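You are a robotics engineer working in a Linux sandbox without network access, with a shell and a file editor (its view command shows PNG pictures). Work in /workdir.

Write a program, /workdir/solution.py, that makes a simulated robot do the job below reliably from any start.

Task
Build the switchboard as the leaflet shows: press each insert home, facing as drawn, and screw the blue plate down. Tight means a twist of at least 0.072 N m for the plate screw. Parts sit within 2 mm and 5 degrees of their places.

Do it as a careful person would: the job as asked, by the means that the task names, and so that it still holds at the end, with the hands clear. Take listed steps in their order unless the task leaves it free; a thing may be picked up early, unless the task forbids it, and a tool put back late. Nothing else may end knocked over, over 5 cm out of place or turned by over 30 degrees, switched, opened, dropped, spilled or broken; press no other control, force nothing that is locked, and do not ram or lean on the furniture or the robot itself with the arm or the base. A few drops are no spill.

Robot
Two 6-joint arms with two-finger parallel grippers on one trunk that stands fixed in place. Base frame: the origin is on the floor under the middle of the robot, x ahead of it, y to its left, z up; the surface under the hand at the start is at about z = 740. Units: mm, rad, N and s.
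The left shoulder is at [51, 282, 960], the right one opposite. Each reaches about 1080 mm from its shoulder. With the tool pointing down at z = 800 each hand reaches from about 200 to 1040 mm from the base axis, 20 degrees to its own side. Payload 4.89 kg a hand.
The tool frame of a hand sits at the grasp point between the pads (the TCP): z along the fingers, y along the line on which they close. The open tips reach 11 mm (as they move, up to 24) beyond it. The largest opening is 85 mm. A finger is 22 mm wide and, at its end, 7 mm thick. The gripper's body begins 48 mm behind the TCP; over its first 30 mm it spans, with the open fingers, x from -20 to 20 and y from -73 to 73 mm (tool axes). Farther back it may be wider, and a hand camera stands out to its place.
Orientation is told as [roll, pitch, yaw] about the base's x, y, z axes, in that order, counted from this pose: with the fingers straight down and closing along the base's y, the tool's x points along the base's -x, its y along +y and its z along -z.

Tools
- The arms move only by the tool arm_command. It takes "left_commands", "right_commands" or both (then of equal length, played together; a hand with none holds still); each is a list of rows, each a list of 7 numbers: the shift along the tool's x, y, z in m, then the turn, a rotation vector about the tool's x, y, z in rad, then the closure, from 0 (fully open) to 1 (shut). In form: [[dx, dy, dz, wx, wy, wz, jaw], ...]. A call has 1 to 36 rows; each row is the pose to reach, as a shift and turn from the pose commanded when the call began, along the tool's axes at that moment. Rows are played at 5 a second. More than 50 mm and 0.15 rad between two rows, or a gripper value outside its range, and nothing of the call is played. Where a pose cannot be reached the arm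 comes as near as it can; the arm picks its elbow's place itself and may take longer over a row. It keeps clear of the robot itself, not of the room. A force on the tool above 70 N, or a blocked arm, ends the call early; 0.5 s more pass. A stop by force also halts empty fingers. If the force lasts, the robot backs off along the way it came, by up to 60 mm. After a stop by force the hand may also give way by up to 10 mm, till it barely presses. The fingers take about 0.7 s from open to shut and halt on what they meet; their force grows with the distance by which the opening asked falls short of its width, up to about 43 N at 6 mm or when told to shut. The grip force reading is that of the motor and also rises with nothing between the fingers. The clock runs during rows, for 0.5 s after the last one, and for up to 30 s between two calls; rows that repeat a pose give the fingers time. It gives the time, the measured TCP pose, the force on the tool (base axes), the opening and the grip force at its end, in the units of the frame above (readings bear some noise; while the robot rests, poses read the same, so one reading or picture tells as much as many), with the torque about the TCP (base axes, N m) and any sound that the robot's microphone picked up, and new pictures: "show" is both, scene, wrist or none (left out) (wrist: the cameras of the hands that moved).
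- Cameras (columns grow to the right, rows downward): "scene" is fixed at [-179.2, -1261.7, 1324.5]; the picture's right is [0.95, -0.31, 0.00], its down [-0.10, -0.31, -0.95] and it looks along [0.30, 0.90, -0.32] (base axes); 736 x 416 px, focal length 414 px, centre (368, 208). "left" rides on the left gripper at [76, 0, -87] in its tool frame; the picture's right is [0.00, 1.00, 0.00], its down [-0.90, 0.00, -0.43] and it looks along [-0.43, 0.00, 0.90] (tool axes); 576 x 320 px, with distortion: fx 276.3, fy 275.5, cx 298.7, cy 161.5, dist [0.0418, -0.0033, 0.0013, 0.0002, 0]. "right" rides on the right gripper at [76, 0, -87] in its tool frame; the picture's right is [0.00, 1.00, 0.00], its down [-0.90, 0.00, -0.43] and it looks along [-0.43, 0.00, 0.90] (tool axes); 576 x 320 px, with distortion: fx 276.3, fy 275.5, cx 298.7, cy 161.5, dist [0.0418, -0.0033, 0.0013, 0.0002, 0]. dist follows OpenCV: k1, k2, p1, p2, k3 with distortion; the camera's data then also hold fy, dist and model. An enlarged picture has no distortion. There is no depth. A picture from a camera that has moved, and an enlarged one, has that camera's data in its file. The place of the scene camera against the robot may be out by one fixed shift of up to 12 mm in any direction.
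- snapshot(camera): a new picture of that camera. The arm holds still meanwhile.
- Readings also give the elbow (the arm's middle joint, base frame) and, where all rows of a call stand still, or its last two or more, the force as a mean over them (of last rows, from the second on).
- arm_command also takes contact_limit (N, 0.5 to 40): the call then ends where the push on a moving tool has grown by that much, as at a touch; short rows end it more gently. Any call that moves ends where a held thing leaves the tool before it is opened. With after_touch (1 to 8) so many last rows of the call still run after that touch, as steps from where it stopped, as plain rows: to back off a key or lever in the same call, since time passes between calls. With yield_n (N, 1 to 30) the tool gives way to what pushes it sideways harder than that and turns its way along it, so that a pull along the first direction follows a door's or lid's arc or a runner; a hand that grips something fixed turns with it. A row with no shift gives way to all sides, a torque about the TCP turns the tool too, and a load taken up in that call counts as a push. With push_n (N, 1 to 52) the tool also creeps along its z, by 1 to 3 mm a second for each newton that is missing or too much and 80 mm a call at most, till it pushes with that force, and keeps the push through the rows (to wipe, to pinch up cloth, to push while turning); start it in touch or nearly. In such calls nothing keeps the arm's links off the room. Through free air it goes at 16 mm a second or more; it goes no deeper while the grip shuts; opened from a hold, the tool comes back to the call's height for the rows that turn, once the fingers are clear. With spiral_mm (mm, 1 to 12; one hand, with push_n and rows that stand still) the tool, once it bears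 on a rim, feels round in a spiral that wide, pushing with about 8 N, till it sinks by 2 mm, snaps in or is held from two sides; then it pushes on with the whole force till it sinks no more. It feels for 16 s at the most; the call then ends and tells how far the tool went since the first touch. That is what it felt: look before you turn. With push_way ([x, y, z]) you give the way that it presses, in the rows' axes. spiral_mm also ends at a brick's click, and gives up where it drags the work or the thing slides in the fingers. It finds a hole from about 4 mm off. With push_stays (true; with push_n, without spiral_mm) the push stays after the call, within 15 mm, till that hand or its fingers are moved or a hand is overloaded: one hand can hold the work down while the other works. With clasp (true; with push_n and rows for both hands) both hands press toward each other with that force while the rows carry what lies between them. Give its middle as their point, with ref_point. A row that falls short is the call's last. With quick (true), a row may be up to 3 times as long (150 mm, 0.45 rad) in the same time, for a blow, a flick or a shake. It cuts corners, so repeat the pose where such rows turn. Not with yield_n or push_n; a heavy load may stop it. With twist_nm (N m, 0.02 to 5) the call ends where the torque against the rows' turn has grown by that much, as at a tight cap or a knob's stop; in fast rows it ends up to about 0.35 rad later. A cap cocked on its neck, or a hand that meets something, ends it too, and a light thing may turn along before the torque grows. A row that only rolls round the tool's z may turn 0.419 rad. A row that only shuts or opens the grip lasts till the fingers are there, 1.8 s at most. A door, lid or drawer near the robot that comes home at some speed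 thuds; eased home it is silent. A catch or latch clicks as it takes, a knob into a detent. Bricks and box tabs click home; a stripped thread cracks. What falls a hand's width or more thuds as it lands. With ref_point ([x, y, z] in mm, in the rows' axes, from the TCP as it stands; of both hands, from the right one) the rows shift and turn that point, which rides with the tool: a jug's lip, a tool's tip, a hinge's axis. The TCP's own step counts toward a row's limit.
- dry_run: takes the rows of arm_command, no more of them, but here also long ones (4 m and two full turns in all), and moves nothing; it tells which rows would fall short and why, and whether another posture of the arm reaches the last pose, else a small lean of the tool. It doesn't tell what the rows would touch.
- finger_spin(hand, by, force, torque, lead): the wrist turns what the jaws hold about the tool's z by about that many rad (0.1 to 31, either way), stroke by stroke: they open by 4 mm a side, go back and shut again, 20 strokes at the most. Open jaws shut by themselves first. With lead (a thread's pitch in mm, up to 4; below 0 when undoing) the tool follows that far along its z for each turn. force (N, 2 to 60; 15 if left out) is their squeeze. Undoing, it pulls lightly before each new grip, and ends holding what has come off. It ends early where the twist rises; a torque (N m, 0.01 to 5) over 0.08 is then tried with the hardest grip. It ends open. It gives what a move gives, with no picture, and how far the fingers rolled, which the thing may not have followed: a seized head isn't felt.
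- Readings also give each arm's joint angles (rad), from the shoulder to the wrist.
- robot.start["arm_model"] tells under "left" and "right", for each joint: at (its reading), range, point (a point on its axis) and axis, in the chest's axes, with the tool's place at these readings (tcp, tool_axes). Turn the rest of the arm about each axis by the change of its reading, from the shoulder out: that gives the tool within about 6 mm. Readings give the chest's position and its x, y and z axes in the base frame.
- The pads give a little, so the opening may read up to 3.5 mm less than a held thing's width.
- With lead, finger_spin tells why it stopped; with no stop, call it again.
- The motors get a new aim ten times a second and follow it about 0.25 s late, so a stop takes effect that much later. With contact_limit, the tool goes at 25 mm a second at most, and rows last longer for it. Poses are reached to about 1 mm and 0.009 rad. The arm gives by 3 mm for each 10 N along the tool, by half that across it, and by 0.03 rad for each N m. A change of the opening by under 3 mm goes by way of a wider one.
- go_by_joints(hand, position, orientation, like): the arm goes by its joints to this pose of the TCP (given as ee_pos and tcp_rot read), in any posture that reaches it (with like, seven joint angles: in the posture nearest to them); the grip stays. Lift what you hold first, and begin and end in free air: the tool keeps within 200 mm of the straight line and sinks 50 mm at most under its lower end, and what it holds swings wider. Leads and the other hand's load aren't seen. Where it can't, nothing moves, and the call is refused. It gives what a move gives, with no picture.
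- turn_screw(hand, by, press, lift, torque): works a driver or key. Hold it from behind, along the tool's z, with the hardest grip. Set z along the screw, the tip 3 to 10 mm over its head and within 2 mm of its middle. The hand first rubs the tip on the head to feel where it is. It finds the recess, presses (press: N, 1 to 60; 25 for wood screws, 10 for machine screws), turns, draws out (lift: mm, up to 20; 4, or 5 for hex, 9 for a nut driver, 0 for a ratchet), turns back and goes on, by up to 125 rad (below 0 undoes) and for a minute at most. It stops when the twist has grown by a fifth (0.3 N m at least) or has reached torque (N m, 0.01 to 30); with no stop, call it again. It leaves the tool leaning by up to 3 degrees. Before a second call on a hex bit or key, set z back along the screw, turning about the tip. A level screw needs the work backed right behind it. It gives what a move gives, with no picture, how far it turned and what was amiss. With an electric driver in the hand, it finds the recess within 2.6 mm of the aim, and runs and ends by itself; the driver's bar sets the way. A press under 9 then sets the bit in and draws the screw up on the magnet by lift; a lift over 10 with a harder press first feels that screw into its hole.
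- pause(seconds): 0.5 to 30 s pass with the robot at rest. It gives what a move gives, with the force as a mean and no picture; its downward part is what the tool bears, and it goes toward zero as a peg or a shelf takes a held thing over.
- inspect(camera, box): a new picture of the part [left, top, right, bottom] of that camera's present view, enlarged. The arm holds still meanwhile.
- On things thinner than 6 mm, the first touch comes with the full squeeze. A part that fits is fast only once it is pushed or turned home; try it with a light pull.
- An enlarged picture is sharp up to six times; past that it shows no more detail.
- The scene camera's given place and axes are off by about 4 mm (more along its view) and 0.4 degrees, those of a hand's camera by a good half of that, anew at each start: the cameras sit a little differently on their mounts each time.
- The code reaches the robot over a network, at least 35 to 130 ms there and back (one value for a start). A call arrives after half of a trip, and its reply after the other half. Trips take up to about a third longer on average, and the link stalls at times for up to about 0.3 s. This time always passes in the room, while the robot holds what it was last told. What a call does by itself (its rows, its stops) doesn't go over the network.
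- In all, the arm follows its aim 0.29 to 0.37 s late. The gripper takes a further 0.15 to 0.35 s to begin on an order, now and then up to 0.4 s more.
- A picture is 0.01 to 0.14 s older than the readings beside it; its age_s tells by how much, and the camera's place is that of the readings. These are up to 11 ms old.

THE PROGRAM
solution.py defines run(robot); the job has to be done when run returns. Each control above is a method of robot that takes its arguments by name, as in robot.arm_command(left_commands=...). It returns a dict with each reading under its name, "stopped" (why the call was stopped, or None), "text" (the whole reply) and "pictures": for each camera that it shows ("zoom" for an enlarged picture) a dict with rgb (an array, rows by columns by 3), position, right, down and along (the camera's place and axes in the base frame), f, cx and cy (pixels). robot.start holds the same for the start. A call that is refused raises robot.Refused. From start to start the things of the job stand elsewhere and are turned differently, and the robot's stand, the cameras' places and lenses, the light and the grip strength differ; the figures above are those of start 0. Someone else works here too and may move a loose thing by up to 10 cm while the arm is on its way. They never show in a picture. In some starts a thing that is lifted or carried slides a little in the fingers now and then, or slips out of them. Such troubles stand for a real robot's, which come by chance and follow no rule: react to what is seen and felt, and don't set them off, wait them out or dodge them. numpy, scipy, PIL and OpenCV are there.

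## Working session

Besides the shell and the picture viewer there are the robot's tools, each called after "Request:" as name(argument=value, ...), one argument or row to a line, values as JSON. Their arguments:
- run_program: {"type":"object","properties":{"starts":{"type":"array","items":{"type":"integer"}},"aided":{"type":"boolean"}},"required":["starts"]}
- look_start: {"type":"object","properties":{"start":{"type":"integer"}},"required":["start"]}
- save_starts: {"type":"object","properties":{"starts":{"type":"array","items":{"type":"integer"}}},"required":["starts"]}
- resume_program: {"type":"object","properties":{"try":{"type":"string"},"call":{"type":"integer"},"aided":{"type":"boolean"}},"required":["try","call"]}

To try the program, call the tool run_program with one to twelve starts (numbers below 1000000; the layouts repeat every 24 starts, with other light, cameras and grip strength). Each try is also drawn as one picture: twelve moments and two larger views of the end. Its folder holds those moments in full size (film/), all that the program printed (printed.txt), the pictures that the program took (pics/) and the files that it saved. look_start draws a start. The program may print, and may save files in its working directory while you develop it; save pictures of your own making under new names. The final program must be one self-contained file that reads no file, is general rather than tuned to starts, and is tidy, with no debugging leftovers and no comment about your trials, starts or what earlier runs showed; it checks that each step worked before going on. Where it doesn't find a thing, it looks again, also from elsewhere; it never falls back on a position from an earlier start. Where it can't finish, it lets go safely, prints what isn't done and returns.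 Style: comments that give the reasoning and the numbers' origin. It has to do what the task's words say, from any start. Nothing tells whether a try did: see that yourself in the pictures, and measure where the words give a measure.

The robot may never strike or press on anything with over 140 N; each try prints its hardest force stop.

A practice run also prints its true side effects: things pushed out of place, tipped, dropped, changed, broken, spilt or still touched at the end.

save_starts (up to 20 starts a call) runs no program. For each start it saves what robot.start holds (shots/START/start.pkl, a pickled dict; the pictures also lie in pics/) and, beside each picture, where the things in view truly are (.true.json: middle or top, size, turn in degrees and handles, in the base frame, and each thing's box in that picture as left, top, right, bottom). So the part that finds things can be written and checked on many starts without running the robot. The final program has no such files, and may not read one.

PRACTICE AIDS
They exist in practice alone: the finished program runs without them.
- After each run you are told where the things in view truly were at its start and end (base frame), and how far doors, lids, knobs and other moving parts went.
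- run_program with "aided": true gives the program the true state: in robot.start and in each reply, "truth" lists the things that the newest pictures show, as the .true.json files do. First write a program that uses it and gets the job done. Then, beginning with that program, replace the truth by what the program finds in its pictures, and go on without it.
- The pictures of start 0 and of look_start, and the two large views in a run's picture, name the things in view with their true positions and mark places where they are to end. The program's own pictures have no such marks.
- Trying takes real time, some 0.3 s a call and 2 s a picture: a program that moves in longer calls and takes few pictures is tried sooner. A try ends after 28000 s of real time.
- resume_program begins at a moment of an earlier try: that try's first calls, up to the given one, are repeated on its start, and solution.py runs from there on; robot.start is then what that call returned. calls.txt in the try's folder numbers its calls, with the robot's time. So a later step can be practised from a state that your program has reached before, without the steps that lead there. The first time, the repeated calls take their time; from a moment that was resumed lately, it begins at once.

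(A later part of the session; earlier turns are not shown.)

```bash
cd /workdir && cat src/40_arm.py; cat dev/wrap.py; cat dev/mk.sh; cat dev/fast.py; ls runs | tail -15
```

```text
# -------------------------------------------------------------------------------------- arms

class Trouble(Exception):
    """A step did not work out; the text says what was seen or felt."""


def heading(angle):
    return np.array([math.cos(angle), math.sin(angle)])


def leaning(lean):
    """The turn that makes the fingers point that way off straight down; its length is the angle."""
    return turn(lean[1], -lean[0], 0)


def tool_pose(point, yaw, lean=(0.0, 0.0)):
    return shift(*point) @ leaning(lean) @ turn(z=yaw) @ DOWN


def lean_of(pose):
    level = pose[:2, 2]
    return level * math.atan2(norm(level), -pose[2, 2]) / max(norm(level), 1e-9)


@functools.lru_cache(None)
def hand_points(opening):
    """Points all over the hand, in the tool's frame; closer together toward the finger tips."""
    body = [[-20, -73, -78, 20, 73, -48], [-42, -45, -190, 42, 45, -78],
            [20, -45, -125, 102, 45, -72]]     # the task's figures; last, the camera
    points = []
    for box in [*finger_shape(opening).blocks[:, :6], *body]:
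        low, high = np.reshape(box, (2, 3))
        step = np.interp(tip_depth(opening) - high[2], [0, 70], [4, 22])
        counts = np.ceil((high - low) / step).astype(int)
        shares = np.array(list(np.ndindex(*counts + 1))) / counts
        points.append(low + (high - low) * shares[(shares % 1 == 0).any(1)])
    return np.vstack(points)


class Arm:
    """One arm with its gripper and camera."""

    STRIDE, SWING = 45.0, 0.14                  # of a row; the robot takes 50 mm and 0.15 rad
    NEAR = 205.0                                # nearer to the foot, the wrist would meet the robot
    JOINT = 50 * np.array([[*heading(k * math.pi / 4), -0.7] for k in range(8)] + [[0, 0, -1.1]])

    def __init__(self, robot, side):
        self.robot, self.side = robot, side
        model = robot.start["arm_model"][side]
        point, axis = np.array(model["point"]), np.array(model["axis"])
        self.foot = point[0] + robot.start["chest position"]
        # Lengths from the robot's own model: upper arm and forearm, the wrist's sideways
        # offset, its short link, and the way from its middle to the TCP.
        links = [point[3] - point[1], point[4] - point[3]]
        self.span = sum(norm(link - axis[1] * (link @ axis[1])) for link in links)
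        self.offset = (point[6] - point[0]) @ axis[1]
        self.link = abs((point[6] - point[4]) @ axis[5])
        self.hand = abs((model["tcp"] - point[5]) @ axis[6])
        self.roll_limit = model["range"][6][1]
        sign = np.sign(self.foot[1])            # parked, it is out of the other arm's way
        self.parked = tool_pose([400, 700 * sign, TABLE + 340], 0.6 * sign)

        self.bias = np.zeros(3)                 # added to its readings, see calibrate
        self.fix = np.eye(4)                    # from the camera's stated place to its true one
        self.asked = 85.0                       # the opening asked of the fingers
        self.load = self.held = None            # the thing held, and its pose in the tool's frame
        self.width = 0.0                        # its width between the pads
        self.read(robot.start)
        picture = robot.start["pictures"][side]
        self.lens = picture["f"], np.array([picture["cx"], picture["cy"]])
        self.frame = np.array(picture["rgb"].shape[1::-1])
        self.mount = inverse(self.pose) @ camera_pose(picture)

    def read(self, reply):
        self.pose = shift(*self.bias + reply[self.side + "_ee_pos"])
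        self.pose[:3, :3] = (Rotation.from_euler("xyz", reply[self.side + "_tcp_rot"]).as_matrix()
                             @ DOWN[:3, :3])
        self.opening = reply[self.side + "_gripper_width"]
        self.force = np.array(reply[self.side + "_ft_force"])
        self.stopped, self.text = reply["stopped"] or "", reply["text"]

    # ---- reach

    def bearing(self, point):
        return math.atan2(point[1] - self.foot[1], point[0] - self.foot[0])

    def posture(self, pose):
        """For a pose of the tool: the length that the arm has to spare, its bearing, the roll of
        its wrist, and the places of the wrist's three joints."""
        wrist = carry(pose, [0, 0, -self.hand])
        sideways = self.offset / max(norm((wrist - self.foot)[:2]), abs(self.offset))
        bearing = self.bearing(wrist) - math.asin(sideways)
        (x, y, z), (c, s) = pose[:3, 2], heading(bearing)
        link = np.array([-z * c, -z * s, x * c + y * s])
        link /= max(norm(link), 1e-9)
        bend = wrist - self.link * link
        end = bend - self.offset * np.array([-s, c, 0])
        roll = math.atan2(-link @ pose[:3, 1], -link @ pose[:3, 0])
        return self.span - norm(end - self.foot), bearing, roll, np.array([wrist, bend, end])

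    def reaches(self, pose, spare=6.0):
        """With under 6 mm to spare the elbow is within 0.25 rad of straight."""
        left, _, roll, joints = self.posture(pose)
        return (left > spare and abs(roll) < self.roll_limit - 0.06
                and norm((joints[1] - self.foot)[:2]) > self.NEAR)

    def drawn_in(self, pose):
        """The pose, moved toward the arm's foot or away from it as far as it is out of reach."""
        for _ in range(6):
            left, bearing, _, joints = self.posture(pose)
            cramped = self.NEAR - norm((joints[1] - self.foot)[:2])
            pose = shift(*(min(left - 2, 0) + max(cramped, 0)) * heading(bearing)) @ pose
        return pose

    def body(self, pose, opening):
        """Points on the hand and under the wrist's joints."""
        joints = self.posture(pose)[3][:, None] + self.JOINT
        return np.vstack([carry(pose, hand_points(round(opening))), *joints])

    def angles(self, pose):
        """Yaw and lean of a pose; the yaw is counted the way that the wrist can go."""
        lean = lean_of(pose)
        yaw = yaw_of(leaning(-lean) @ pose)
        _, bearing, roll, _ = self.posture(pose)
        return bearing + roll + wrap(yaw - bearing - roll), lean

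    # ---- moves

    def play(self, poses, openings=None, **options):
        """Plays poses as rows.  They count from where the tool is, so misses do not add up."""
        back, rows = inverse(self.pose), []
        for pose, self.asked in zip(poses, openings or [self.asked] * len(poses)):
            step = back @ pose
            rows.append([*map(float, step[:3, 3] / 1000), *map(float, rotation_of(step)),
                         float(np.clip(1 - self.asked / 85, 0, 1))])
        try:
            self.read(self.robot.arm_command(**{self.side + "_commands": rows}, **options))
        except self.robot.Refused as refusal:
            raise Trouble(f"a move was refused ({refusal})") from refusal
        if self.load:
            self.load.pose = self.pose @ self.held
            if "left the tool" in self.stopped or self.opening < self.width / 2:
                load, self.load = self.load, None
                self.grip(0)
                if self.opening > 2:            # the fingers have caught a thinner part of it
                    self.load, self.width = load, self.opening
                raise Trouble(f"it slipped {'in' if self.load else 'out of'} the fingers")

    def path(self, start, goal, stride=STRIDE):
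        (yaw0, lean0), (yaw1, lean1) = self.angles(start), self.angles(goal)
        count = max(1, math.ceil(max(gap(start, goal)[0] / stride,
                                     (abs(yaw1 - yaw0) + norm(lean1 - lean0)) / self.SWING)))
        return [tool_pose(start[:3, 3] + k * (goal - start)[:3, 3], yaw0 + k * (yaw1 - yaw0),
                          lean0 + k * (lean1 - lean0)) for k in np.arange(1, count + 1) / count]

    def move(self, *goals, stride=STRIDE, rest=1, **options):
        """Goes through the goals in straight lines, then rests for some rows."""
        poses = [pose for a, b in zip((self.pose, *goals), goals)
                 for pose in self.path(a, b, stride)] + [goals[-1]] * rest
        while poses:
            poses[:1] = self.path(self.pose, poses[0], self.STRIDE + 4)
            # A call turns by less than half a turn, where a rotation vector would flip over.
            count = 1
            while count < min(36, len(poses)) and gap(self.pose, poses[count])[1] < 2.6:
                count += 1
            self.play(poses[:count], **options)
            if "left the tool" in self.stopped:         # what had slipped still hung on till here
                continue
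            if self.stopped or gap(self.pose, poses[count - 1])[0] > 15:
                raise Trouble(f"the {self.side} arm stopped short ({self.stopped})")
            del poses[:count]

    def creep(self, goal):
        """A slow move near things, which ends at a touch."""
        self.move(goal, stride=5.0, contact_limit=8.0)

    def rise(self, height):
        self.move(self.drawn_in(shift(z=height) @ self.pose), stride=15.0)

    def servo(self, goal, within, swing, tries=6):
        """A move misses by up to 1 mm, at the TCP or at the foot of the load.  Short ones take
        that out; they overshoot, hence 0.7."""
        foot = self.held[:3, 3] if self.load else np.zeros(3)
        for _ in range(tries):
            way, spin = carry(goal - self.pose, foot), rotation_of(goal @ inverse(self.pose))
            if norm(way[:2]) < within and abs(way[2]) < 0.7 and abs(spin[2]) < swing:
                break
            change = np.append(0.7 * way, np.clip(spin * [0.3, 0.3, 0.7], -0.08, 0.08))
            self.play([nudged(self.pose, change, np.eye(3), carry(self.pose, foot))] * 2)

    def press(self, force, poses, **options):
        """Creeps straight down till it bears with that force, and keeps it through the poses."""
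        self.play(poses, push_n=force, push_way=list(map(float, -self.pose[2, :3])), **options)

    def push(self, force, rows, **options):
        self.press(force, [self.pose] * rows, **options)

    def ease(self):
        """Takes a push off.  The arm has given 0.3 mm for each newton."""
        self.play([shift(z=0.3 * max(self.force[2] - 1, 0)) @ self.pose] * 2)

    def grip(self, opening):
        self.play([self.pose] * 3, [opening] * 3)

    def hold(self, pose):
        """Takes the load to be at that pose."""
        self.held, self.load.pose = inverse(self.pose) @ pose, pose

    def release(self, play):
        """Takes the push off, then opens by play."""
        self.ease()
        self.load = None
        self.grip(self.width + play)

    # ---- camera

    def aim(self, point, bearing, slant, distance):
        """The tool's pose that has the camera see point from that distance, along a line with
        that bearing and slant from straight down.  The point is 0.1 rad off the picture's
        middle, away from the fingers."""
        own_slant = math.acos(self.mount[2, 2])
        line = np.append(math.sin(slant) * heading(bearing), -math.cos(slant))
        pose = tool_pose(point - distance * line, bearing,
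                         (slant + 0.1 - own_slant) * heading(bearing))
        return pose @ shift(*-self.mount[:3, 3])

    def look(self, points=None, margin=6.0):
        """An enlarged picture that holds the points, or the whole view; it has no distortion."""
        box = [0, 0, *self.frame]
        if points is not None:
            local = carry(inverse(self.pose @ self.mount @ self.fix), points)
            pixels = self.lens[1] + self.lens[0] * local[:, :2] / np.maximum(local[:, 2:], 20)
            edge = margin * self.lens[0] / max(local[:, 2].mean(), 20)
            low = np.clip(pixels.min(0) - edge, 0, self.frame - 20)
            high = np.clip(pixels.max(0) + edge, low + 20, self.frame)
            box = [*low, *high]
        reply = self.robot.inspect(camera=self.side, box=[int(value) for value in box])
        in_hand = [(finger_shape(self.opening), np.eye(4))]
        if self.load and points is None:
            in_hand.append((self.load.shape, self.held))
        return self.place(View(reply["pictures"]["zoom"], in_hand))

    def place(self, view):
        stated = shift(*self.bias) @ view.stated
        return view.place(stated @ self.fix, stated @ inverse(self.mount))

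    def calibrate(self, views, pose):
        """Finds the camera's true place on the hand from views of the base from all round.

        Gives the base's pose as this arm measures it.
        """
        # The task gives the mount's error as about 2.5 mm and 0.004 rad, more along the view.
        freedom = np.array([20, 20, 3, 0, 0, 0.2, 4, 4, 8, 0.005, 0.005, 0.005, 0.3])
        change = np.zeros(len(freedom))
        guesses = [sweep([view], BASE, pose, 12, 0.05) for view in views]

        def unpack(change):
            change = change * freedom
            self.fix = shift(*change[6:9]) @ turn(*change[9:12])
            for view in views:
                self.place(view)
            return nudged(pose, change, np.eye(3), pose[:3, 3])

        def misses(change):
            moved, blur = unpack(change), change[12] * freedom[12]
            return np.concatenate([edge.weight * (edge.misses(moved) - blur) for edge in edges]
                                  + [0.5 * change])

        for reach in 4.0, 2.0, 1.0:
            edges = [Edges(view, BASE, guess).match(reach) for view, guess in zip(views, guesses)]
            change = least_squares(misses, change, loss="soft_l1", f_scale=0.3, max_nfev=25).x
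            guesses = [unpack(change)] * len(views)
        return guesses[0]

    def agree(self, measured, agreed):
        """Shifts the readings, so that both arms tell the same place for one point."""
        self.bias = self.bias + agreed - measured
        self.pose = shift(*agreed - measured) @ self.pose


# ---- dev wrapper
import pickle, time, sys, contextlib, traceback
np.set_printoptions(suppress=True, precision=1, linewidth=250)
def P6(T): return np.r_[T[:3, 3], np.degrees(rotation_of(T))].round(1)
def PY(T): return '(%.1f %.1f %.1f y%.1f t%.1f)'%(*T[:3,3],math.degrees(yaw_of(T)),math.degrees(tilt_of(T)))
def PT(T): return '[%.1f %.1f %.1f y%.0f l%.2f]'%(*T[:3,3],math.degrees(yaw_of(T@DOWN)),norm(lean_of(T)))
ST=dict(depth=0,t=0,views=0,quiet=0,job=None,calls=0)
def show(x):
    if isinstance(x,Shape): return x.name
    if isinstance(x,Thing): return x.shape.name+PY(x.pose)
    if isinstance(x,Arm): return x.side
    if isinstance(x,Plan): return 'Plan(%.2f %s %s w%.0f %s %s)'%(x.cost,x.arm.side,show(x.thing),x.grasp.width,PT(x.pose@x.grasp.tool) if x.thing else '', 'seat'+PY(x.seat) if x.seat is not None else 'spot'+PY(x.spot))
    if isinstance(x,View): return 'v%d'%getattr(x,'n',-1)
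    if isinstance(x,np.ndarray) and x.shape==(4,4): return PY(x)
    if isinstance(x,(float,np.floating)): return '%.2f'%x
    if isinstance(x,(list,tuple)): return '['+' '.join(show(i) for i in x[:6])+']' if not(x and isinstance(x[0],tuple) and isinstance(x[0][0],Shape)) else '..'
    if callable(x): return ''
    return str(x)
def say(*a):
    if not ST.get('mute'): print('%5.0f'%ST['t'],' '*ST['depth']+' '.join(map(str,a)),flush=True)
def trace(owner,name,head=True,after=None):
    f=getattr(owner,name)
    def g(self,*a,**k):
        if head: say('>',name,*map(show,a))
        ST['depth']+=1
        try: r=f(self,*a,**k)
        except Trouble as e:
            ST['depth']-=1; say('!',name,e); raise
        ST['depth']-=1
        if r is not None or not head or after: say('<',name,*([] if head else map(show,a)),'->',show(r),after(self,*a) if after else '')
        return r
    setattr(owner,name,g)
def armstate(a,*x): return 'tq%.2f '%a.reply[a.side+'_ft_torque'][2]+'%s F%s w%.1f %s %s'%(PT(a.pose),a.force,a.opening,[l for l in a.text.split('\n') if l.startswith(('heard','the '))] or '',a.stopped[:70])
for n in 'find_board','seek','survey','pick','set_down','recover','press_in','lay_plate','start_screw','install','tighten','faults','use','find_tip','check_driver','put_back':
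    if hasattr(Job,n): trace(Job,n)
trace(Job,'calibrate',after=lambda s,a:(P6(a.fix),a.bias,PY(s.base)))
for n in 'measure','plan','guesses','comes_up':
    if hasattr(Job,n): trace(Job,n,False)
trace(Job,'track_board',False,lambda s,*a:PY(s.base))
trace(Job,'check_hold',False,lambda s,a:P6(a.held@DOWN))
for n in ('push','grip'): trace(Arm,n,False,armstate)
_stroke=Job.stroke
def stroke(self,arm,hole):
    ST['mute']=1
    try: r=_stroke(self,arm,hole)
    finally: ST['mute']=0
    T=[]
    if 'truth' in arm.robot.start:
        p=carry(self.base,[*hole,0])[:2]
        T=[(t['yaw'],t['centre'][2]) for t in arm.robot.snapshot(camera=arm.side)['truth'] if t['name']=='plate screw' and norm(np.array(t['centre'][:2])-p)<12]
    pose=arm.load.pose
    say('K h%.1f'%self.tip_height(arm),'off',carry(inverse(self.base),pose[:3,3])[:2]-hole,'F',arm.force,'sw%.0f'%math.degrees(SWEEP-wrap(yaw_of(pose)-arm.bearing(pose[:3,3])-math.pi)),'held',arm.held[:3,3],'sl%.3f'%norm(lean_of(inverse(arm.held))),PY(self.base)[1:-6],ST.get('st',''),arm.stopped[30:50],[l for l in arm.text.split('\n') if l.startswith(('heard','the '))] or '',T or '')
    return r
Job.stroke=stroke
_sight=Job.sight_tip
def sight_tip(self,arm):
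    ST['mute']=1; a=arm.load.pose; b=self.base
    try: r=_sight(self,arm)
    finally: ST['mute']=0
    ST['st']='v%d tip%s'%(ST['views']-1,(inverse(a)@arm.load.pose)[:2,3])
    if not r: say('sight_tip failed',ST['st'])
    return r
Job.sight_tip=sight_tip
_lower=Job.lower_tip
def lower_tip(self,arm,by):
    if abs(by)>0.35: say('lower_tip %.1f'%by)
    return _lower(self,arm,by)
Job.lower_tip=lower_tip
trace(Arm,'servo',False,lambda a,g,*x:(a.pose-g)[:3,3])
_read=Arm.read
def read(self,reply): ST['t']=reply['t']; ST['calls']+=1; self.reply=reply; _read(self,reply)
Arm.read=read
_look=Arm.look
def look(self,*a,**k):
    v=_look(self,*a,**k); v.n=ST['views']; ST['views']+=1; j=ST['job']
    with open('views.pkl','ab') as f: pickle.dump(dict(n=v.n,jpg=cv2.imencode('.png',v.rgb.astype(np.uint8))[1],f=v.f,centre=v.centre,stated=v.stated,camera=v.camera,tool=v.tool,opening=self.opening,side=self.side,load=self.load and (self.load.shape.name,self.held),scene=[(s.name,p) for s,p in j.scene()],lost=[(t.shape.name,t.pose) for t in j.loose if not t.known]),f)
    return v
Arm.look=look
_fit=fit
def fit(views,shape,pose,*a,**k):
    r=_fit(views,shape,pose,*a,**k)
    if not ST['quiet']: say('  fit',show(views),shape.name,PY(r[0]),'d',(middle(shape,r[0])-middle(shape,pose)),'%.1f'%math.degrees(gap(r[0],pose)[1]),'g%.2f'%r[1])
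    return r
_rec=recognise
def recognise(views,shape,pose,*a,**k):
    ST['quiet']+=1; r=_rec(views,shape,pose,*a,**k); ST['quiet']-=1
    if r[1]>0.3 or len(views)<5: say('  rec',show(views),shape.name,PY(r[0]),'d',(middle(shape,r[0])-middle(shape,pose)),'%.1f'%math.degrees(gap(r[0],pose)[1]),'g%.2f'%r[1])
    return r
_init=Job.__init__
def init(self,robot): ST['job']=self; _init(self,robot)
Job.__init__=init
_learn=Job.learn
def learn(self,views):
    _learn(self,views); b=self.bench; np.savez_compressed('bench.npz',bare=b.bare,open=b.open,clutter=b.clutter)
Job.learn=learn
_run=run
def run(robot):
    t0=time.time(); real=sys.stdout; notes=[]
    class Tee:
        def __init__(s,f): s.f=f
        def write(s,x):
            s.f.write(x)
            if x[:1].isalpha() and x[:5]!='STATE': notes.append(x[:80])
        def flush(s): s.f.flush()
    with open('out.txt','w') as f, contextlib.redirect_stdout(Tee(f)):
        try: _run(robot)
        except Exception: traceback.print_exc(file=f); notes.append(traceback.format_exc()[-300:])
    print('%.0fs real, %.0fs cpu, %d calls, %d views'%(time.time()-t0,time.process_time(),ST['calls'],ST['views']),*notes[:7],sep='\n')
#!/bin/bash
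# usage: mk.sh [extra files]; builds solution.py from src plus extras, and dev/S.py for offline use
cd /workdir; cat src/*.py "$@" > solution.py; cat src/*.py dev/dbg.py > dev/S.py; python3 -m py_compile solution.py

# ---- dev: short survey (right arm; plate and screws only)
def fast_survey(self, n=4):
    arm = self.arms[0]; self.find_board(arm); self.calibrate(arm); views = []
    for x, y in (-110, -20), (170, -20), (170, -270), (-110, -270), (-110, 230), (150, 230):
        views += self.overview(arm, *self.base[:2, 3] + (x, y), 400)
    low, high = self.base[:2, 3] - (300, 480), self.base[:2, 3] + (300, 400)
    pose, _ = scan([Evidence(v, self.scene()) for v in views], PLATE, shift(z=TABLE), low, self.base[:2, 3] + (200, -100), 1)[0]
    self.loose.append(Thing(PLATE, recognise(views, PLATE, pose, self.scene(), 4)[0])); self.learn(views)
    G = []
    for pose, l in scan([Evidence(v, self.scene()) for v in views], DRIVER, shift(z=TABLE) @ resting(DRIVER)[0], low - (0, 140), self.base[:2, 3] + (200, -250), 3):
        pose, g = recognise(views, DRIVER, pose, self.scene(), 4); G.append((g + l, Thing(DRIVER, pose)))
    t = max(G, key=lambda g: g[0])[1]; self.measure(t); self.loose.append(t); self.learn(views)
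    allowed = self.bench.open & (self.bench.grown(self.bench.heights(self.scene()), 10) <= TABLE)
    G = []
    for pose, l in scan([Evidence(v, self.scene(), True) for v in views], SCREW, shift(z=TABLE), low, high, 10, lambda s: self.bench.under(allowed, s)):
        pose, g = recognise(views, SCREW, pose, self.scene(), 4); G.append((g + l, Thing(SCREW, pose)))
    for _, t in sorted(G, key=lambda g: -g[0]):
        if n and norm((t.pose[:3, 3] - arm.foot)[:2]) < 900 and self.measure(t) > 0.55: self.loose.append(t); n -= 1
    self.learn(views)
    self.arms[1].span = 1.0; self.park = lambda arm: Job.park(self, arm) if arm is self.arms[0] else None
036_start8
037_start13
037_start15
037_start19
037_start4
038_start120
038_start123
038_start124
038_start125
038_start128
038_start131
038_start135
038_start136
038_start137
038_start142
```

```bash
cd /workdir && ls -la runs/038_start128; grep -n "cream\|switch" runs/038_start128/out.txt | head -60; tail -20 runs/038_start128/out.txt; cat dev/b1.py; cat dev/t32.py; cat dev/t34.py
```

```text
total 1944
drwxr-xr-x   2 agent agent    4096 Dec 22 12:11 .
drwxr-xr-x 107 agent agent    4096 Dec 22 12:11 ..
-rw-r--r--   1 agent agent   37531 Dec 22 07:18 bench.npz
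-rw-r--r--   1 agent agent   15669 Jan  1  1970 calls.txt
-rw-r--r--   1 agent agent 1714519 Jan  1  1970 film.png
-rw-r--r--   1 agent agent   78237 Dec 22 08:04 out.txt
-rw-r--r--   1 agent agent     124 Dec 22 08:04 printed.txt
-rw-r--r--   1 agent agent  118961 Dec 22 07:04 solution.py
18:  112    rec [v6 v7 v8 v9 v10 v11] main switch (837.1 79.3 740.0 y133.8 t0.0) d [ 0.8 -0.2  0. ] 6.2 g0.65
19:  112    rec [v6 v7 v8 v9 v10 v11] cream switch (876.9 13.2 740.0 y-27.2 t0.0) d [ 1.6 -1.3  0. ] 2.8 g0.61
20:  112    rec [v6 v7 v8 v9 v10 v11] cream switch (641.3 152.8 740.0 y-53.0 t0.0) d [0.2 0.7 0. ] 3.0 g0.89
21:  112    rec [v6 v7 v8 v9 v10 v11] cream switch (928.3 110.6 740.0 y-7.9 t0.0) d [ 1.  -0.6  0. ] 2.1 g0.77
31:  167  < measure cream switch(876.9 13.2 740.0 y-27.2 t0.0) -> 0.00 
181:  457 > install main switch [(-58.0 -34.0 14.0 y-0.0 t0.0)]
182:  457  > use main switch  
183:  457   < plan main switch [Plan(0.13 right None w45  seat(-58.0 -34.0 14.0 y-0.0 t0.0)) Plan(0.18 right None w45  seat(-58.0 -34.0 14.0 y-0.0 t0.0)) Plan(0.10 left None w45  seat(-58.0 -34.0 14.0 y-0.0 t0.0)) Plan(0.33 right None w45  seat(-58.0 -34.0 14.0 y-0.0 t0.0)) Plan(0.33 right None w45  seat(-58.0 -34.0 14.0 y-0.0 t0.0)) Plan(0.21 left None w45  seat(-58.0 -34.0 14.0 y-0.0 t0.0))] -> Plan(0.57 left main switch(837.1 79.3 740.0 y133.8 t0.0) w45 [837.1 79.3 784.2 y-46 l0.00] seat(-58.0 -34.0 14.0 y-0.0 t0.0)) 
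184:  457   > pick Plan(0.57 left main switch(837.1 79.3 740.0 y133.8 t0.0) w45 [837.1 79.3 784.2 y-46 l0.00] seat(-58.0 -34.0 14.0 y-0.0 t0.0))
185:  471      rec [v63] main switch (838.0 80.4 740.0 y134.0 t0.0) d [ 0.9  1.1 -0. ] 0.2 g0.94
187:  481      fit [v64] main switch (838.0 80.4 740.0 y134.0 t0.0) d [-0.1 -0.  -0. ] 0.0 g0.93
190:  483      fit [v65] main switch (838.7 80.8 740.0 y133.5 t0.0) d [0.9 0.6 0. ] 0.5 g0.89
193:  490       fit [v66] main switch (650.9 -128.9 806.0 y-90.4 t0.3) d [0.  0.  1.9] 0.0 g0.70
194:  490       fit [v66] main switch (650.9 -128.9 795.9 y-90.4 t0.3) d [ 0.  -0.  -4.2] 0.0 g0.21
195:  490       fit [v66] main switch (651.3 -128.7 806.2 y-90.4 t0.8) d [0.4 0.  2.1] 0.6 g0.75
196:  490       fit [v66] main switch (651.1 -123.0 808.0 y-90.3 t20.7) d [0.3 0.  6.8] 20.6 g0.43
205:  506  < use -> Plan(0.57 left main switch(649.5 -130.8 756.3 y-91.3 t0.1) w45 [837.1 79.3 784.2 y-46 l0.00] seat(-58.0 -34.0 14.0 y-0.0 t0.0)) 
207:  507 > install cream switch [(-29.0 -34.0 14.0 y-0.0 t0.0)]
208:  507  > use cream switch  
209:  507   > seek cream switch(684.7 -188.7 740.0 y-90.6 t0.0)
212:  526       rec [v69 v70 v71] cream switch (536.5 -134.2 740.0 y-0.2 t0.0) d [-5.6  2.   0. ] 179.8 g0.52
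213:  526       rec [v69 v70 v71] cream switch (657.0 -128.1 740.0 y3.6 t0.0) d [-2.2 -4.9  0. ] 3.6 g0.04
214:  526       rec [v69 v70 v71] cream switch (573.4 -113.6 750.8 y-0.0 t90.0) d [-10.1   4.   -0. ] 180.0 g0.18
215:  526       rec [v69 v70 v71] cream switch (573.2 -146.2 750.8 y179.5 t90.0) d [-10.2  -6.2  -0. ] 179.5 g0.17
216:  526       rec [v69 v70 v71] cream switch (848.3 -42.8 762.3 y41.5 t90.0) d [1.8 0.1 0. ] 180.0 g0.01
217:  526       rec [v69 v70 v71] cream switch (567.4 -104.2 762.3 y-153.8 t90.0) d [-2.4  1.8 -0. ] 180.0 g0.16
218:  526       rec [v69 v70 v71] cream switch (544.2 -201.5 770.0 y-89.9 t180.0) d [ 0.2 -0.3 -0. ] 0.1 g0.20
219:  526       rec [v69 v70 v71] cream switch (545.0 -111.5 770.0 y-90.4 t180.0) d [-2.7  2.4 -0. ] 170.4 g0.16
220:  526       rec [v69 v70 v71] cream switch (538.9 -194.1 758.0 y-1.1 t171.7) d [-0.  -4.3  0.4] 7.4 g0.38
221:  526       rec [v69 v70 v71] cream switch (539.1 -193.9 758.2 y-1.2 t171.4) d [-0.9 -4.8 -3.2] 179.4 g0.38
222:  526       rec [v69 v70 v71] cream switch (539.3 -165.8 758.2 y-1.0 t171.4) d [-0.   3.1 -0.9] 1.8 g0.35
223:  526       rec [v69 v70 v71] cream switch (540.7 -177.1 756.4 y-175.9 t157.7) d [-2.2 10.4 -1.1] 28.7 g0.28
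224:  526       rec [v69 v70 v71] cream switch (536.8 -190.1 741.3 y-0.6 t0.3) d [ 0.  -5.5  0.6] 178.7 g0.37
225:  526    < guesses [v69 v70 v71] cream switch [ 684.7 -188.7  740. ] -> [(536.5 -134.2 740.0 y-0.2 t0.0) (536.8 -190.1 741.3 y-0.6 t0.3)] 
226:  562       rec [v72 v73] cream switch (541.9 -127.6 740.0 y4.0 t0.0) d [5.3 6.6 0. ] 4.2 g0.03
227:  562    < measure cream switch(541.9 -127.6 740.0 y4.0 t0.0) -> 0.03 
228:  583       rec [v74 v75 v76 v77] cream switch (535.8 -196.8 740.8 y178.5 t3.8) d [-0.1 -7.3 -0.5] 179.1 g0.05
229:  583    < measure cream switch(535.8 -196.8 740.8 y178.5 t3.8) -> 0.05 
232:  607       rec [v78 v79 v80] cream switch (549.9 -540.4 740.0 y96.1 t0.0) d [ 0.3 -2.1 -0. ] 3.9 g0.40
233:  607       rec [v78 v79 v80] cream switch (706.5 -273.9 740.0 y-4.7 t0.0) d [0.9 4.2 0. ] 174.7 g0.38
234:  607       rec [v78 v79 v80] cream switch (563.9 -280.7 750.8 y108.7 t90.0) d [-5.   3.7 -0. ] 180.0 g0.08
235:  607       rec [v78 v79 v80] cream switch (573.1 -292.1 750.8 y-71.4 t90.0) d [-1.3  0.4  0. ] 180.0 g0.30
236:  607       rec [v78 v79 v80] cream switch (588.0 -297.3 762.3 y-159.9 t90.0) d [1.7 4.2 0. ] 0.1 g0.29
237:  607       rec [v78 v79 v80] cream switch (681.0 -325.0 762.3 y-179.3 t90.0) d [ 1.1  1.6 -0. ] 0.7 g0.20
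238:  607       rec [v78 v79 v80] cream switch (576.0 -285.8 770.0 y117.0 t180.0) d [-5.1  3.4  0. ] 3.0 g0.19
239:  607       rec [v78 v79 v80] cream switch (638.9 -316.5 770.0 y88.0 t180.0) d [ 0.2  6.2 -0. ] 178.0 g0.26
240:  607       rec [v78 v79 v80] cream switch (670.7 -308.3 746.8 y89.3 t150.4) d [ 2.6 -3.3  4.8] 5.9 g0.57
241:  607       rec [v78 v79 v80] cream switch (559.8 -272.0 754.2 y64.9 t124.5) d [ 2.7 -0.8 -2.1] 7.1 g0.62
242:  607       rec [v78 v79 v80] cream switch (546.4 -276.2 751.6 y-117.5 t123.9) d [-5.3 -2.2 -2.2] 4.9 g0.64
243:  607       rec [v78 v79 v80] cream switch (557.0 -280.0 759.3 y100.9 t154.7) d [ 2.9 -2.2 -1.7] 179.7 g0.65
244:  607       rec [v78 v79 v80] cream switch (556.9 -280.1 759.1 y100.6 t154.1) d [-0.7 -2.  -6. ] 8.3 g0.68
245:  607    < guesses [v78 v79 v80] cream switch [ 684.7 -408.7  740. ] -> [] 
248:  647       rec [v81 v82 v83] cream switch (515.4 -209.7 740.0 y84.1 t0.0) d [-3.7 -2.9  0. ] 164.1 g0.08
249:  647       rec [v81 v82 v83] cream switch (523.7 -96.2 740.0 y179.2 t0.0) d [ 4.6 -0.9  0. ] 20.8 g0.07
250:  647       rec [v81 v82 v83] cream switch (428.1 -173.7 750.8 y-179.9 t90.0) d [-1.7  5.2 -0. ] 180.0 g0.08
251:  647       rec [v81 v82 v83] cream switch (428.0 -87.6 750.8 y-0.0 t90.0) d [-1.8  0.2  0. ] 0.0 g0.37
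252:  647       rec [v81 v82 v83] cream switch (424.9 -201.5 762.3 y88.9 t90.0) d [-1.1 -4.  -0. ] 8.9 g0.24
253:  647       rec [v81 v82 v83] cream switch (425.2 -124.1 762.3 y90.6 t90.0) d [-0.9 -0.8 -0. ] 0.6 g0.26
254:  647       rec [v81 v82 v83] cream switch (430.1 -91.7 770.0 y180.0 t180.0) d [-1.7 -3.8  0. ] 0.0 g0.29
255:  647       rec [v81 v82 v83] cream switch (529.1 -109.7 770.0 y92.4 t180.0) d [6.2 0.5 0. ] 177.6 g0.25
 2395       rec [v263 v264 v265] cream switch (1047.3 771.8 750.8 y108.7 t90.0) d [-2.1 -1.3 -0. ] 180.0 g0.19
 2395       rec [v263 v264 v265] cream switch (1056.2 769.0 750.8 y-60.9 t90.0) d [-1.2  3.   0. ] 180.0 g0.25
 2395       rec [v263 v264 v265] cream switch (1041.3 731.3 762.3 y134.4 t90.0) d [ 1.6  7.2 -0. ] 180.0 g0.18
 2395       rec [v263 v264 v265] cream switch (1053.3 735.1 762.3 y133.4 t90.0) d [-5.   1.6 -0. ] 180.0 g0.16
 2395       rec [v263 v264 v265] cream switch (1048.1 765.4 770.0 y-61.5 t180.0) d [1.7 1.1 0. ] 1.5 g0.19
 2395       rec [v263 v264 v265] cream switch (970.3 609.9 770.0 y162.2 t180.0) d [ 1.9 -3.9  0. ] 12.2 g0.18
 2395       rec [v263 v264 v265] cream switch (1011.7 580.4 767.5 y152.5 t101.0) d [ 2.2 -2.4  2.5] 177.9 g0.39
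 2395       rec [v263 v264 v265] cream switch (1016.2 573.6 758.8 y10.4 t51.7) d [ 1.7 -1.2 -0.7] 9.4 g0.34
 2395       rec [v263 v264 v265] cream switch (999.4 584.4 768.0 y-38.0 t55.5) d [-8.5  1.2  3.9] 12.4 g0.37
 2395       rec [v263 v264 v265] cream switch (1007.8 577.1 771.3 y1.6 t125.8) d [-4.2  2.  -0.5] 176.7 g0.30
 2395       rec [v263 v264 v265] cream switch (1025.0 570.7 755.1 y-167.0 t51.1) d [-2.9  2.1  2.3] 177.9 g0.34
 2395    < guesses [v263 v264 v265] cream switch [904.7 691.3 740. ] -> [(1011.7 580.4 767.5 y152.5 t101.0) (1016.2 573.6 758.8 y10.4 t51.7) (999.4 584.4 768.0 y-38.0 t55.5) (1025.0 570.7 755.1 y-167.0 t51.1)] 
 2395    < measure cream switch(1011.7 580.4 767.5 y152.5 t101.0) -> 0.00 
 2395    < measure cream switch(1016.2 573.6 758.8 y10.4 t51.7) -> 0.00 
 2395    < measure cream switch(999.4 584.4 768.0 y-38.0 t55.5) -> 0.00 
 2395   ! seek it was not found on the bench
 2395  ! use it was not found on the bench
 2395 ! install it was not found on the bench
Stopped: it was not found on the bench.  Not put in: cream switch, cream switch, cream switch, pilot lamp, charging outlet, fuse bridge, plate, screw, screw, screw, screw.  Screws tight: 0 of 4.
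 2395 > recover
import sys,numpy as np,cv2
ims=[]
for f in sys.argv[2:]:
    b=np.load('runs/%s/bench.npz'%f); c=b['clutter']-740
    im=np.dstack([b['bare']*120+0*c,b['open']*100+0*c,np.clip(c,0,255)]).astype(np.uint8)
    im=np.ascontiguousarray(im[150:850,100:600].transpose(1,0,2)[::-1,::-1])
    for x in range(400,1300,200):
        for y in range(-600,700,200): cv2.circle(im,(699-((y+1000)//2-150),499-((x-100)//2-100)),2,(255,255,255),-1)
    cv2.putText(im,f,(5,490),0,0.7,(255,255,255),2); ims.append(cv2.resize(im,None,fx=.6,fy=.6,interpolation=cv2.INTER_AREA))
while len(ims)%3: ims.append(ims[0]*0)
cv2.imwrite(sys.argv[1],np.vstack([np.hstack(ims[k:k+3]) for k in range(0,len(ims),3)]))
# plan every part of every layout offline
import sys; sys.path.insert(0,'dev')
from S import *
class R: pass
for s in map(int,sys.argv[1:]) if len(sys.argv)>1 else range(24):
    r=R(); r.start=pickle.load(open('shots/%d/start.pkl'%s,'rb')); j=Job(r); T=truth_all(s)
    j.base=[p for sh,p in T if sh is BASE][0]; j.loose=[Thing(sh,p) for sh,p in T if sh is not BASE]
    j.bench.bare[:]=0; c=j.bench.cells(j.base[:3,3]); j.bench.bare[c[1]-250:c[1]+250,c[0]-150:c[0]+150]=1
    out=[]; t0=time.time()
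    steps=[(sh,[seat]) for sh,seat in INSERTS]+[(PLATE,[shift(z=RIM)])]+[(SCREW,[shift(x,y,SEATED)]) for x,y in HOLES]
    for sh,seats in steps:
        E=j.endings(sh,seats)
        if sh is SCREW:
            out.append('S%s%.1f/l%.1f'%(E[0].arm.side[0],E[0].cost,norm(lean_of(E[0].grasp.tool)))); continue
        if not any(t.shape is sh for t in j.loose): out.append('?'+sh.name); continue
        try: p=j.plan(sh,E)
        except Trouble as e: out.append('!!%s %s'%(sh.name,e)); continue
        tool=askew(sh,p.pose,p.skew)@p.grasp.tool
        if p.seat is None or p.cost>1.5: out.append('%s(%.0f %.0f) %s %s c%.1f l%.2f sk%.2f toll%.2f sp%.0f'%(sh.name,*p.pose[:2,3],p.arm.side[0],'relay' if p.seat is None else 'direct',p.cost,norm(lean_of(tool)),p.skew,p.grasp.toll,p.arm.posture(tool)[0]))
        j.loose.remove(p.thing); j.fitted.append((sh,seats[0])); j.busy=p.arm
    D=[]
    for k in range(4):
        j.tight=k; D.append(''.join(p.arm.side[0] for p in j.drivers()) or '!!')
    print(s,'base %.0f %.0f'%tuple(j.base[:2,3]),'%.0fs'%(time.time()-t0),D,' | '.join(out),flush=True)
import sys; sys.path.insert(0,'dev')
from S import *
class R: pass
def job_of(folder,view):
    r=R(); r.start=pickle.load(open('shots/%d/start.pkl'%(int(folder.split('start')[1])%24),'rb')); j=Job(r)
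    b=np.load('runs/%s/bench.npz'%folder); j.bench.bare,j.bench.open,j.bench.clutter=b['bare'],b['open'],b['clutter']
    j.base=view.scene[0][1]; j.loose=[Thing(s,p) for s,p in view.scene[1:]]
    return j
if __name__=='__main__':
  C=[('032_start28',[146,147,148],(581,-400)),('032_start33',[186,187,188],(712,-392)),('032_start33',[289,290,291],(710,-395)),('031_start5',[105,106,107],(800,80)),('031_start5',[108,109,110],(800,80))]
  RR={}
  for f,ns,p in C:
    if f not in RR: RR={f:load_run('runs/'+f)}
    W=[view_of(RR[f][n]) for n in ns]; j=job_of(f,W[-1]); t0=time.time()
    G=j.guesses(W,DRIVER,np.array([*p,TABLE]))
    print(f,ns,'%.0fs'%(time.time()-t0),[np.r_[g[:3,3],math.degrees(yaw_of(g))].round() for g in G[:3]])
    if G:
        j.home=guises(DRIVER,G[0])[0]; th=Thing(DRIVER,G[0]); j.loose.append(th); j.mishaps=[j.arms[0].pose]
        t0=time.time(); p=j.plan(DRIVER,j.drivers()); print('   plan',p.cost,p.arm.side,p.seat is not None,p.skew,p.grasp.width,'%.0fs'%(time.time()-t0))
        for g in final_grasps(DRIVER)+other_grasps(DRIVER)[2:4]:
            h=j.homing(p.arm,g); print('   home %.2f'%h.cost,gap(h.seat,j.home))
        print('   rest',j.resting_place(p.arm,DRIVER,final_grasps(DRIVER)[0],j.spots_for(th,p.arm),j.hazards(th))[0])
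```

```bash
cd /workdir && python3 dev/b1.py /tmp/b.png 038_start128 2>&1 | tail -3; ls shots/128/pics; cat shots/128/pics/000_scene.true.json | head -c 5000
```

```text
000_left.json
000_left.png
000_left.true.json
000_right.json
000_right.png
000_right.true.json
000_scene.json
000_scene.png
000_scene.true.json
{"time_s": 0.0, "things": [{"name": "wooden switchboard base", "centre": [685.0, -189.0, 757.0], "size": [244.0, 148.0, 34.0], "yaw": -91.0, "tilt": 0, "foot_top_z": [740.0, 774.0], "box": [358, 206, 442, 290]}, {"name": "blue face plate", "centre": [645.0, -430.0, 746.0], "size": [244.0, 148.0, 12.0], "yaw": 0.0, "tilt": 0, "foot_top_z": [740.0, 752.0], "box": [313, 302, 465, 371]}, {"name": "three pin socket", "centre": [727.0, 32.0, 755.0], "size": [45.0, 45.0, 30.0], "yaw": 166.0, "tilt": 0, "foot_top_z": [740.0, 770.0], "box": [393, 181, 415, 202]}, {"name": "three pin socket", "centre": [780.0, 171.0, 755.0], "size": [45.0, 45.0, 30.0], "yaw": 87.0, "tilt": 0, "foot_top_z": [740.0, 770.0], "box": [410, 155, 429, 173]}, {"name": "three pin socket", "centre": [606.0, 291.0, 755.0], "size": [45.0, 45.0, 30.0], "yaw": -3.0, "tilt": 0, "foot_top_z": [740.0, 770.0], "box": [342, 138, 359, 154]}, {"name": "iron regulator", "centre": [597.0, 87.0, 759.0], "size": [45.0, 45.0, 39.0], "yaw": 100.0, "tilt": 0, "foot_top_z": [740.0, 779.0], "box": [339, 171, 360, 192]}, {"name": "fuse base", "centre": [622.0, 23.0, 755.0], "size": [22.0, 45.0, 30.0], "yaw": 92.0, "tilt": 0, "foot_top_z": [740.0, 770.0], "box": [351, 186, 371, 203]}, {"name": "red main switch", "centre": [838.0, 79.0, 757.0], "size": [22.0, 45.0, 34.0], "yaw": 134.0, "tilt": 0, "foot_top_z": [740.0, 774.0], "box": [438, 171, 456, 190]}, {"name": "cream switch", "centre": [878.0, 14.0, 757.0], "size":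 [22.0, 45.0, 34.0], "yaw": -26.0, "tilt": 0, "foot_top_z": [740.0, 774.0], "box": [461, 183, 475, 203]}, {"name": "cream switch", "centre": [929.0, 111.0, 757.0], "size": [22.0, 45.0, 34.0], "yaw": -8.0, "tilt": 0, "foot_top_z": [740.0, 774.0], "box": [475, 164, 486, 183]}, {"name": "cream switch", "centre": [641.0, 152.0, 757.0], "size": [22.0, 45.0, 34.0], "yaw": -53.0, "tilt": 0, "foot_top_z": [740.0, 774.0], "box": [356, 159, 375, 178]}, {"name": "green pilot lamp", "centre": [857.0, 278.0, 756.0], "size": [22.0, 45.0, 32.0], "yaw": -91.0, "tilt": 0, "foot_top_z": [740.0, 772.0], "box": [433, 139, 451, 153]}, {"name": "black charging outlet", "centre": [550.0, -272.0, 755.0], "size": [22.0, 45.0, 30.0], "yaw": 108.0, "tilt": 0, "foot_top_z": [740.0, 770.0], "box": [317, 261, 343, 284]}, {"name": "white fuse bridge", "centre": [493.0, 61.0, 752.0], "size": [14.0, 32.0, 24.0], "yaw": -7.0, "tilt": 0, "foot_top_z": [740.0, 764.0], "box": [302, 182, 311, 196]}, {"name": "plate screw", "centre": [579.0, -192.0, 750.0], "size": [9.0, 9.0, 20.0], "yaw": 24.0, "tilt": 0, "foot_top_z": [740.0, 760.0], "box": [342, 245, 347, 254]}, {"name": "plate screw", "centre": [790.0, 21.0, 750.0], "size": [9.0, 9.0, 20.0], "yaw": 151.0, "tilt": 0, "foot_top_z": [740.0, 760.0]}]}
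```

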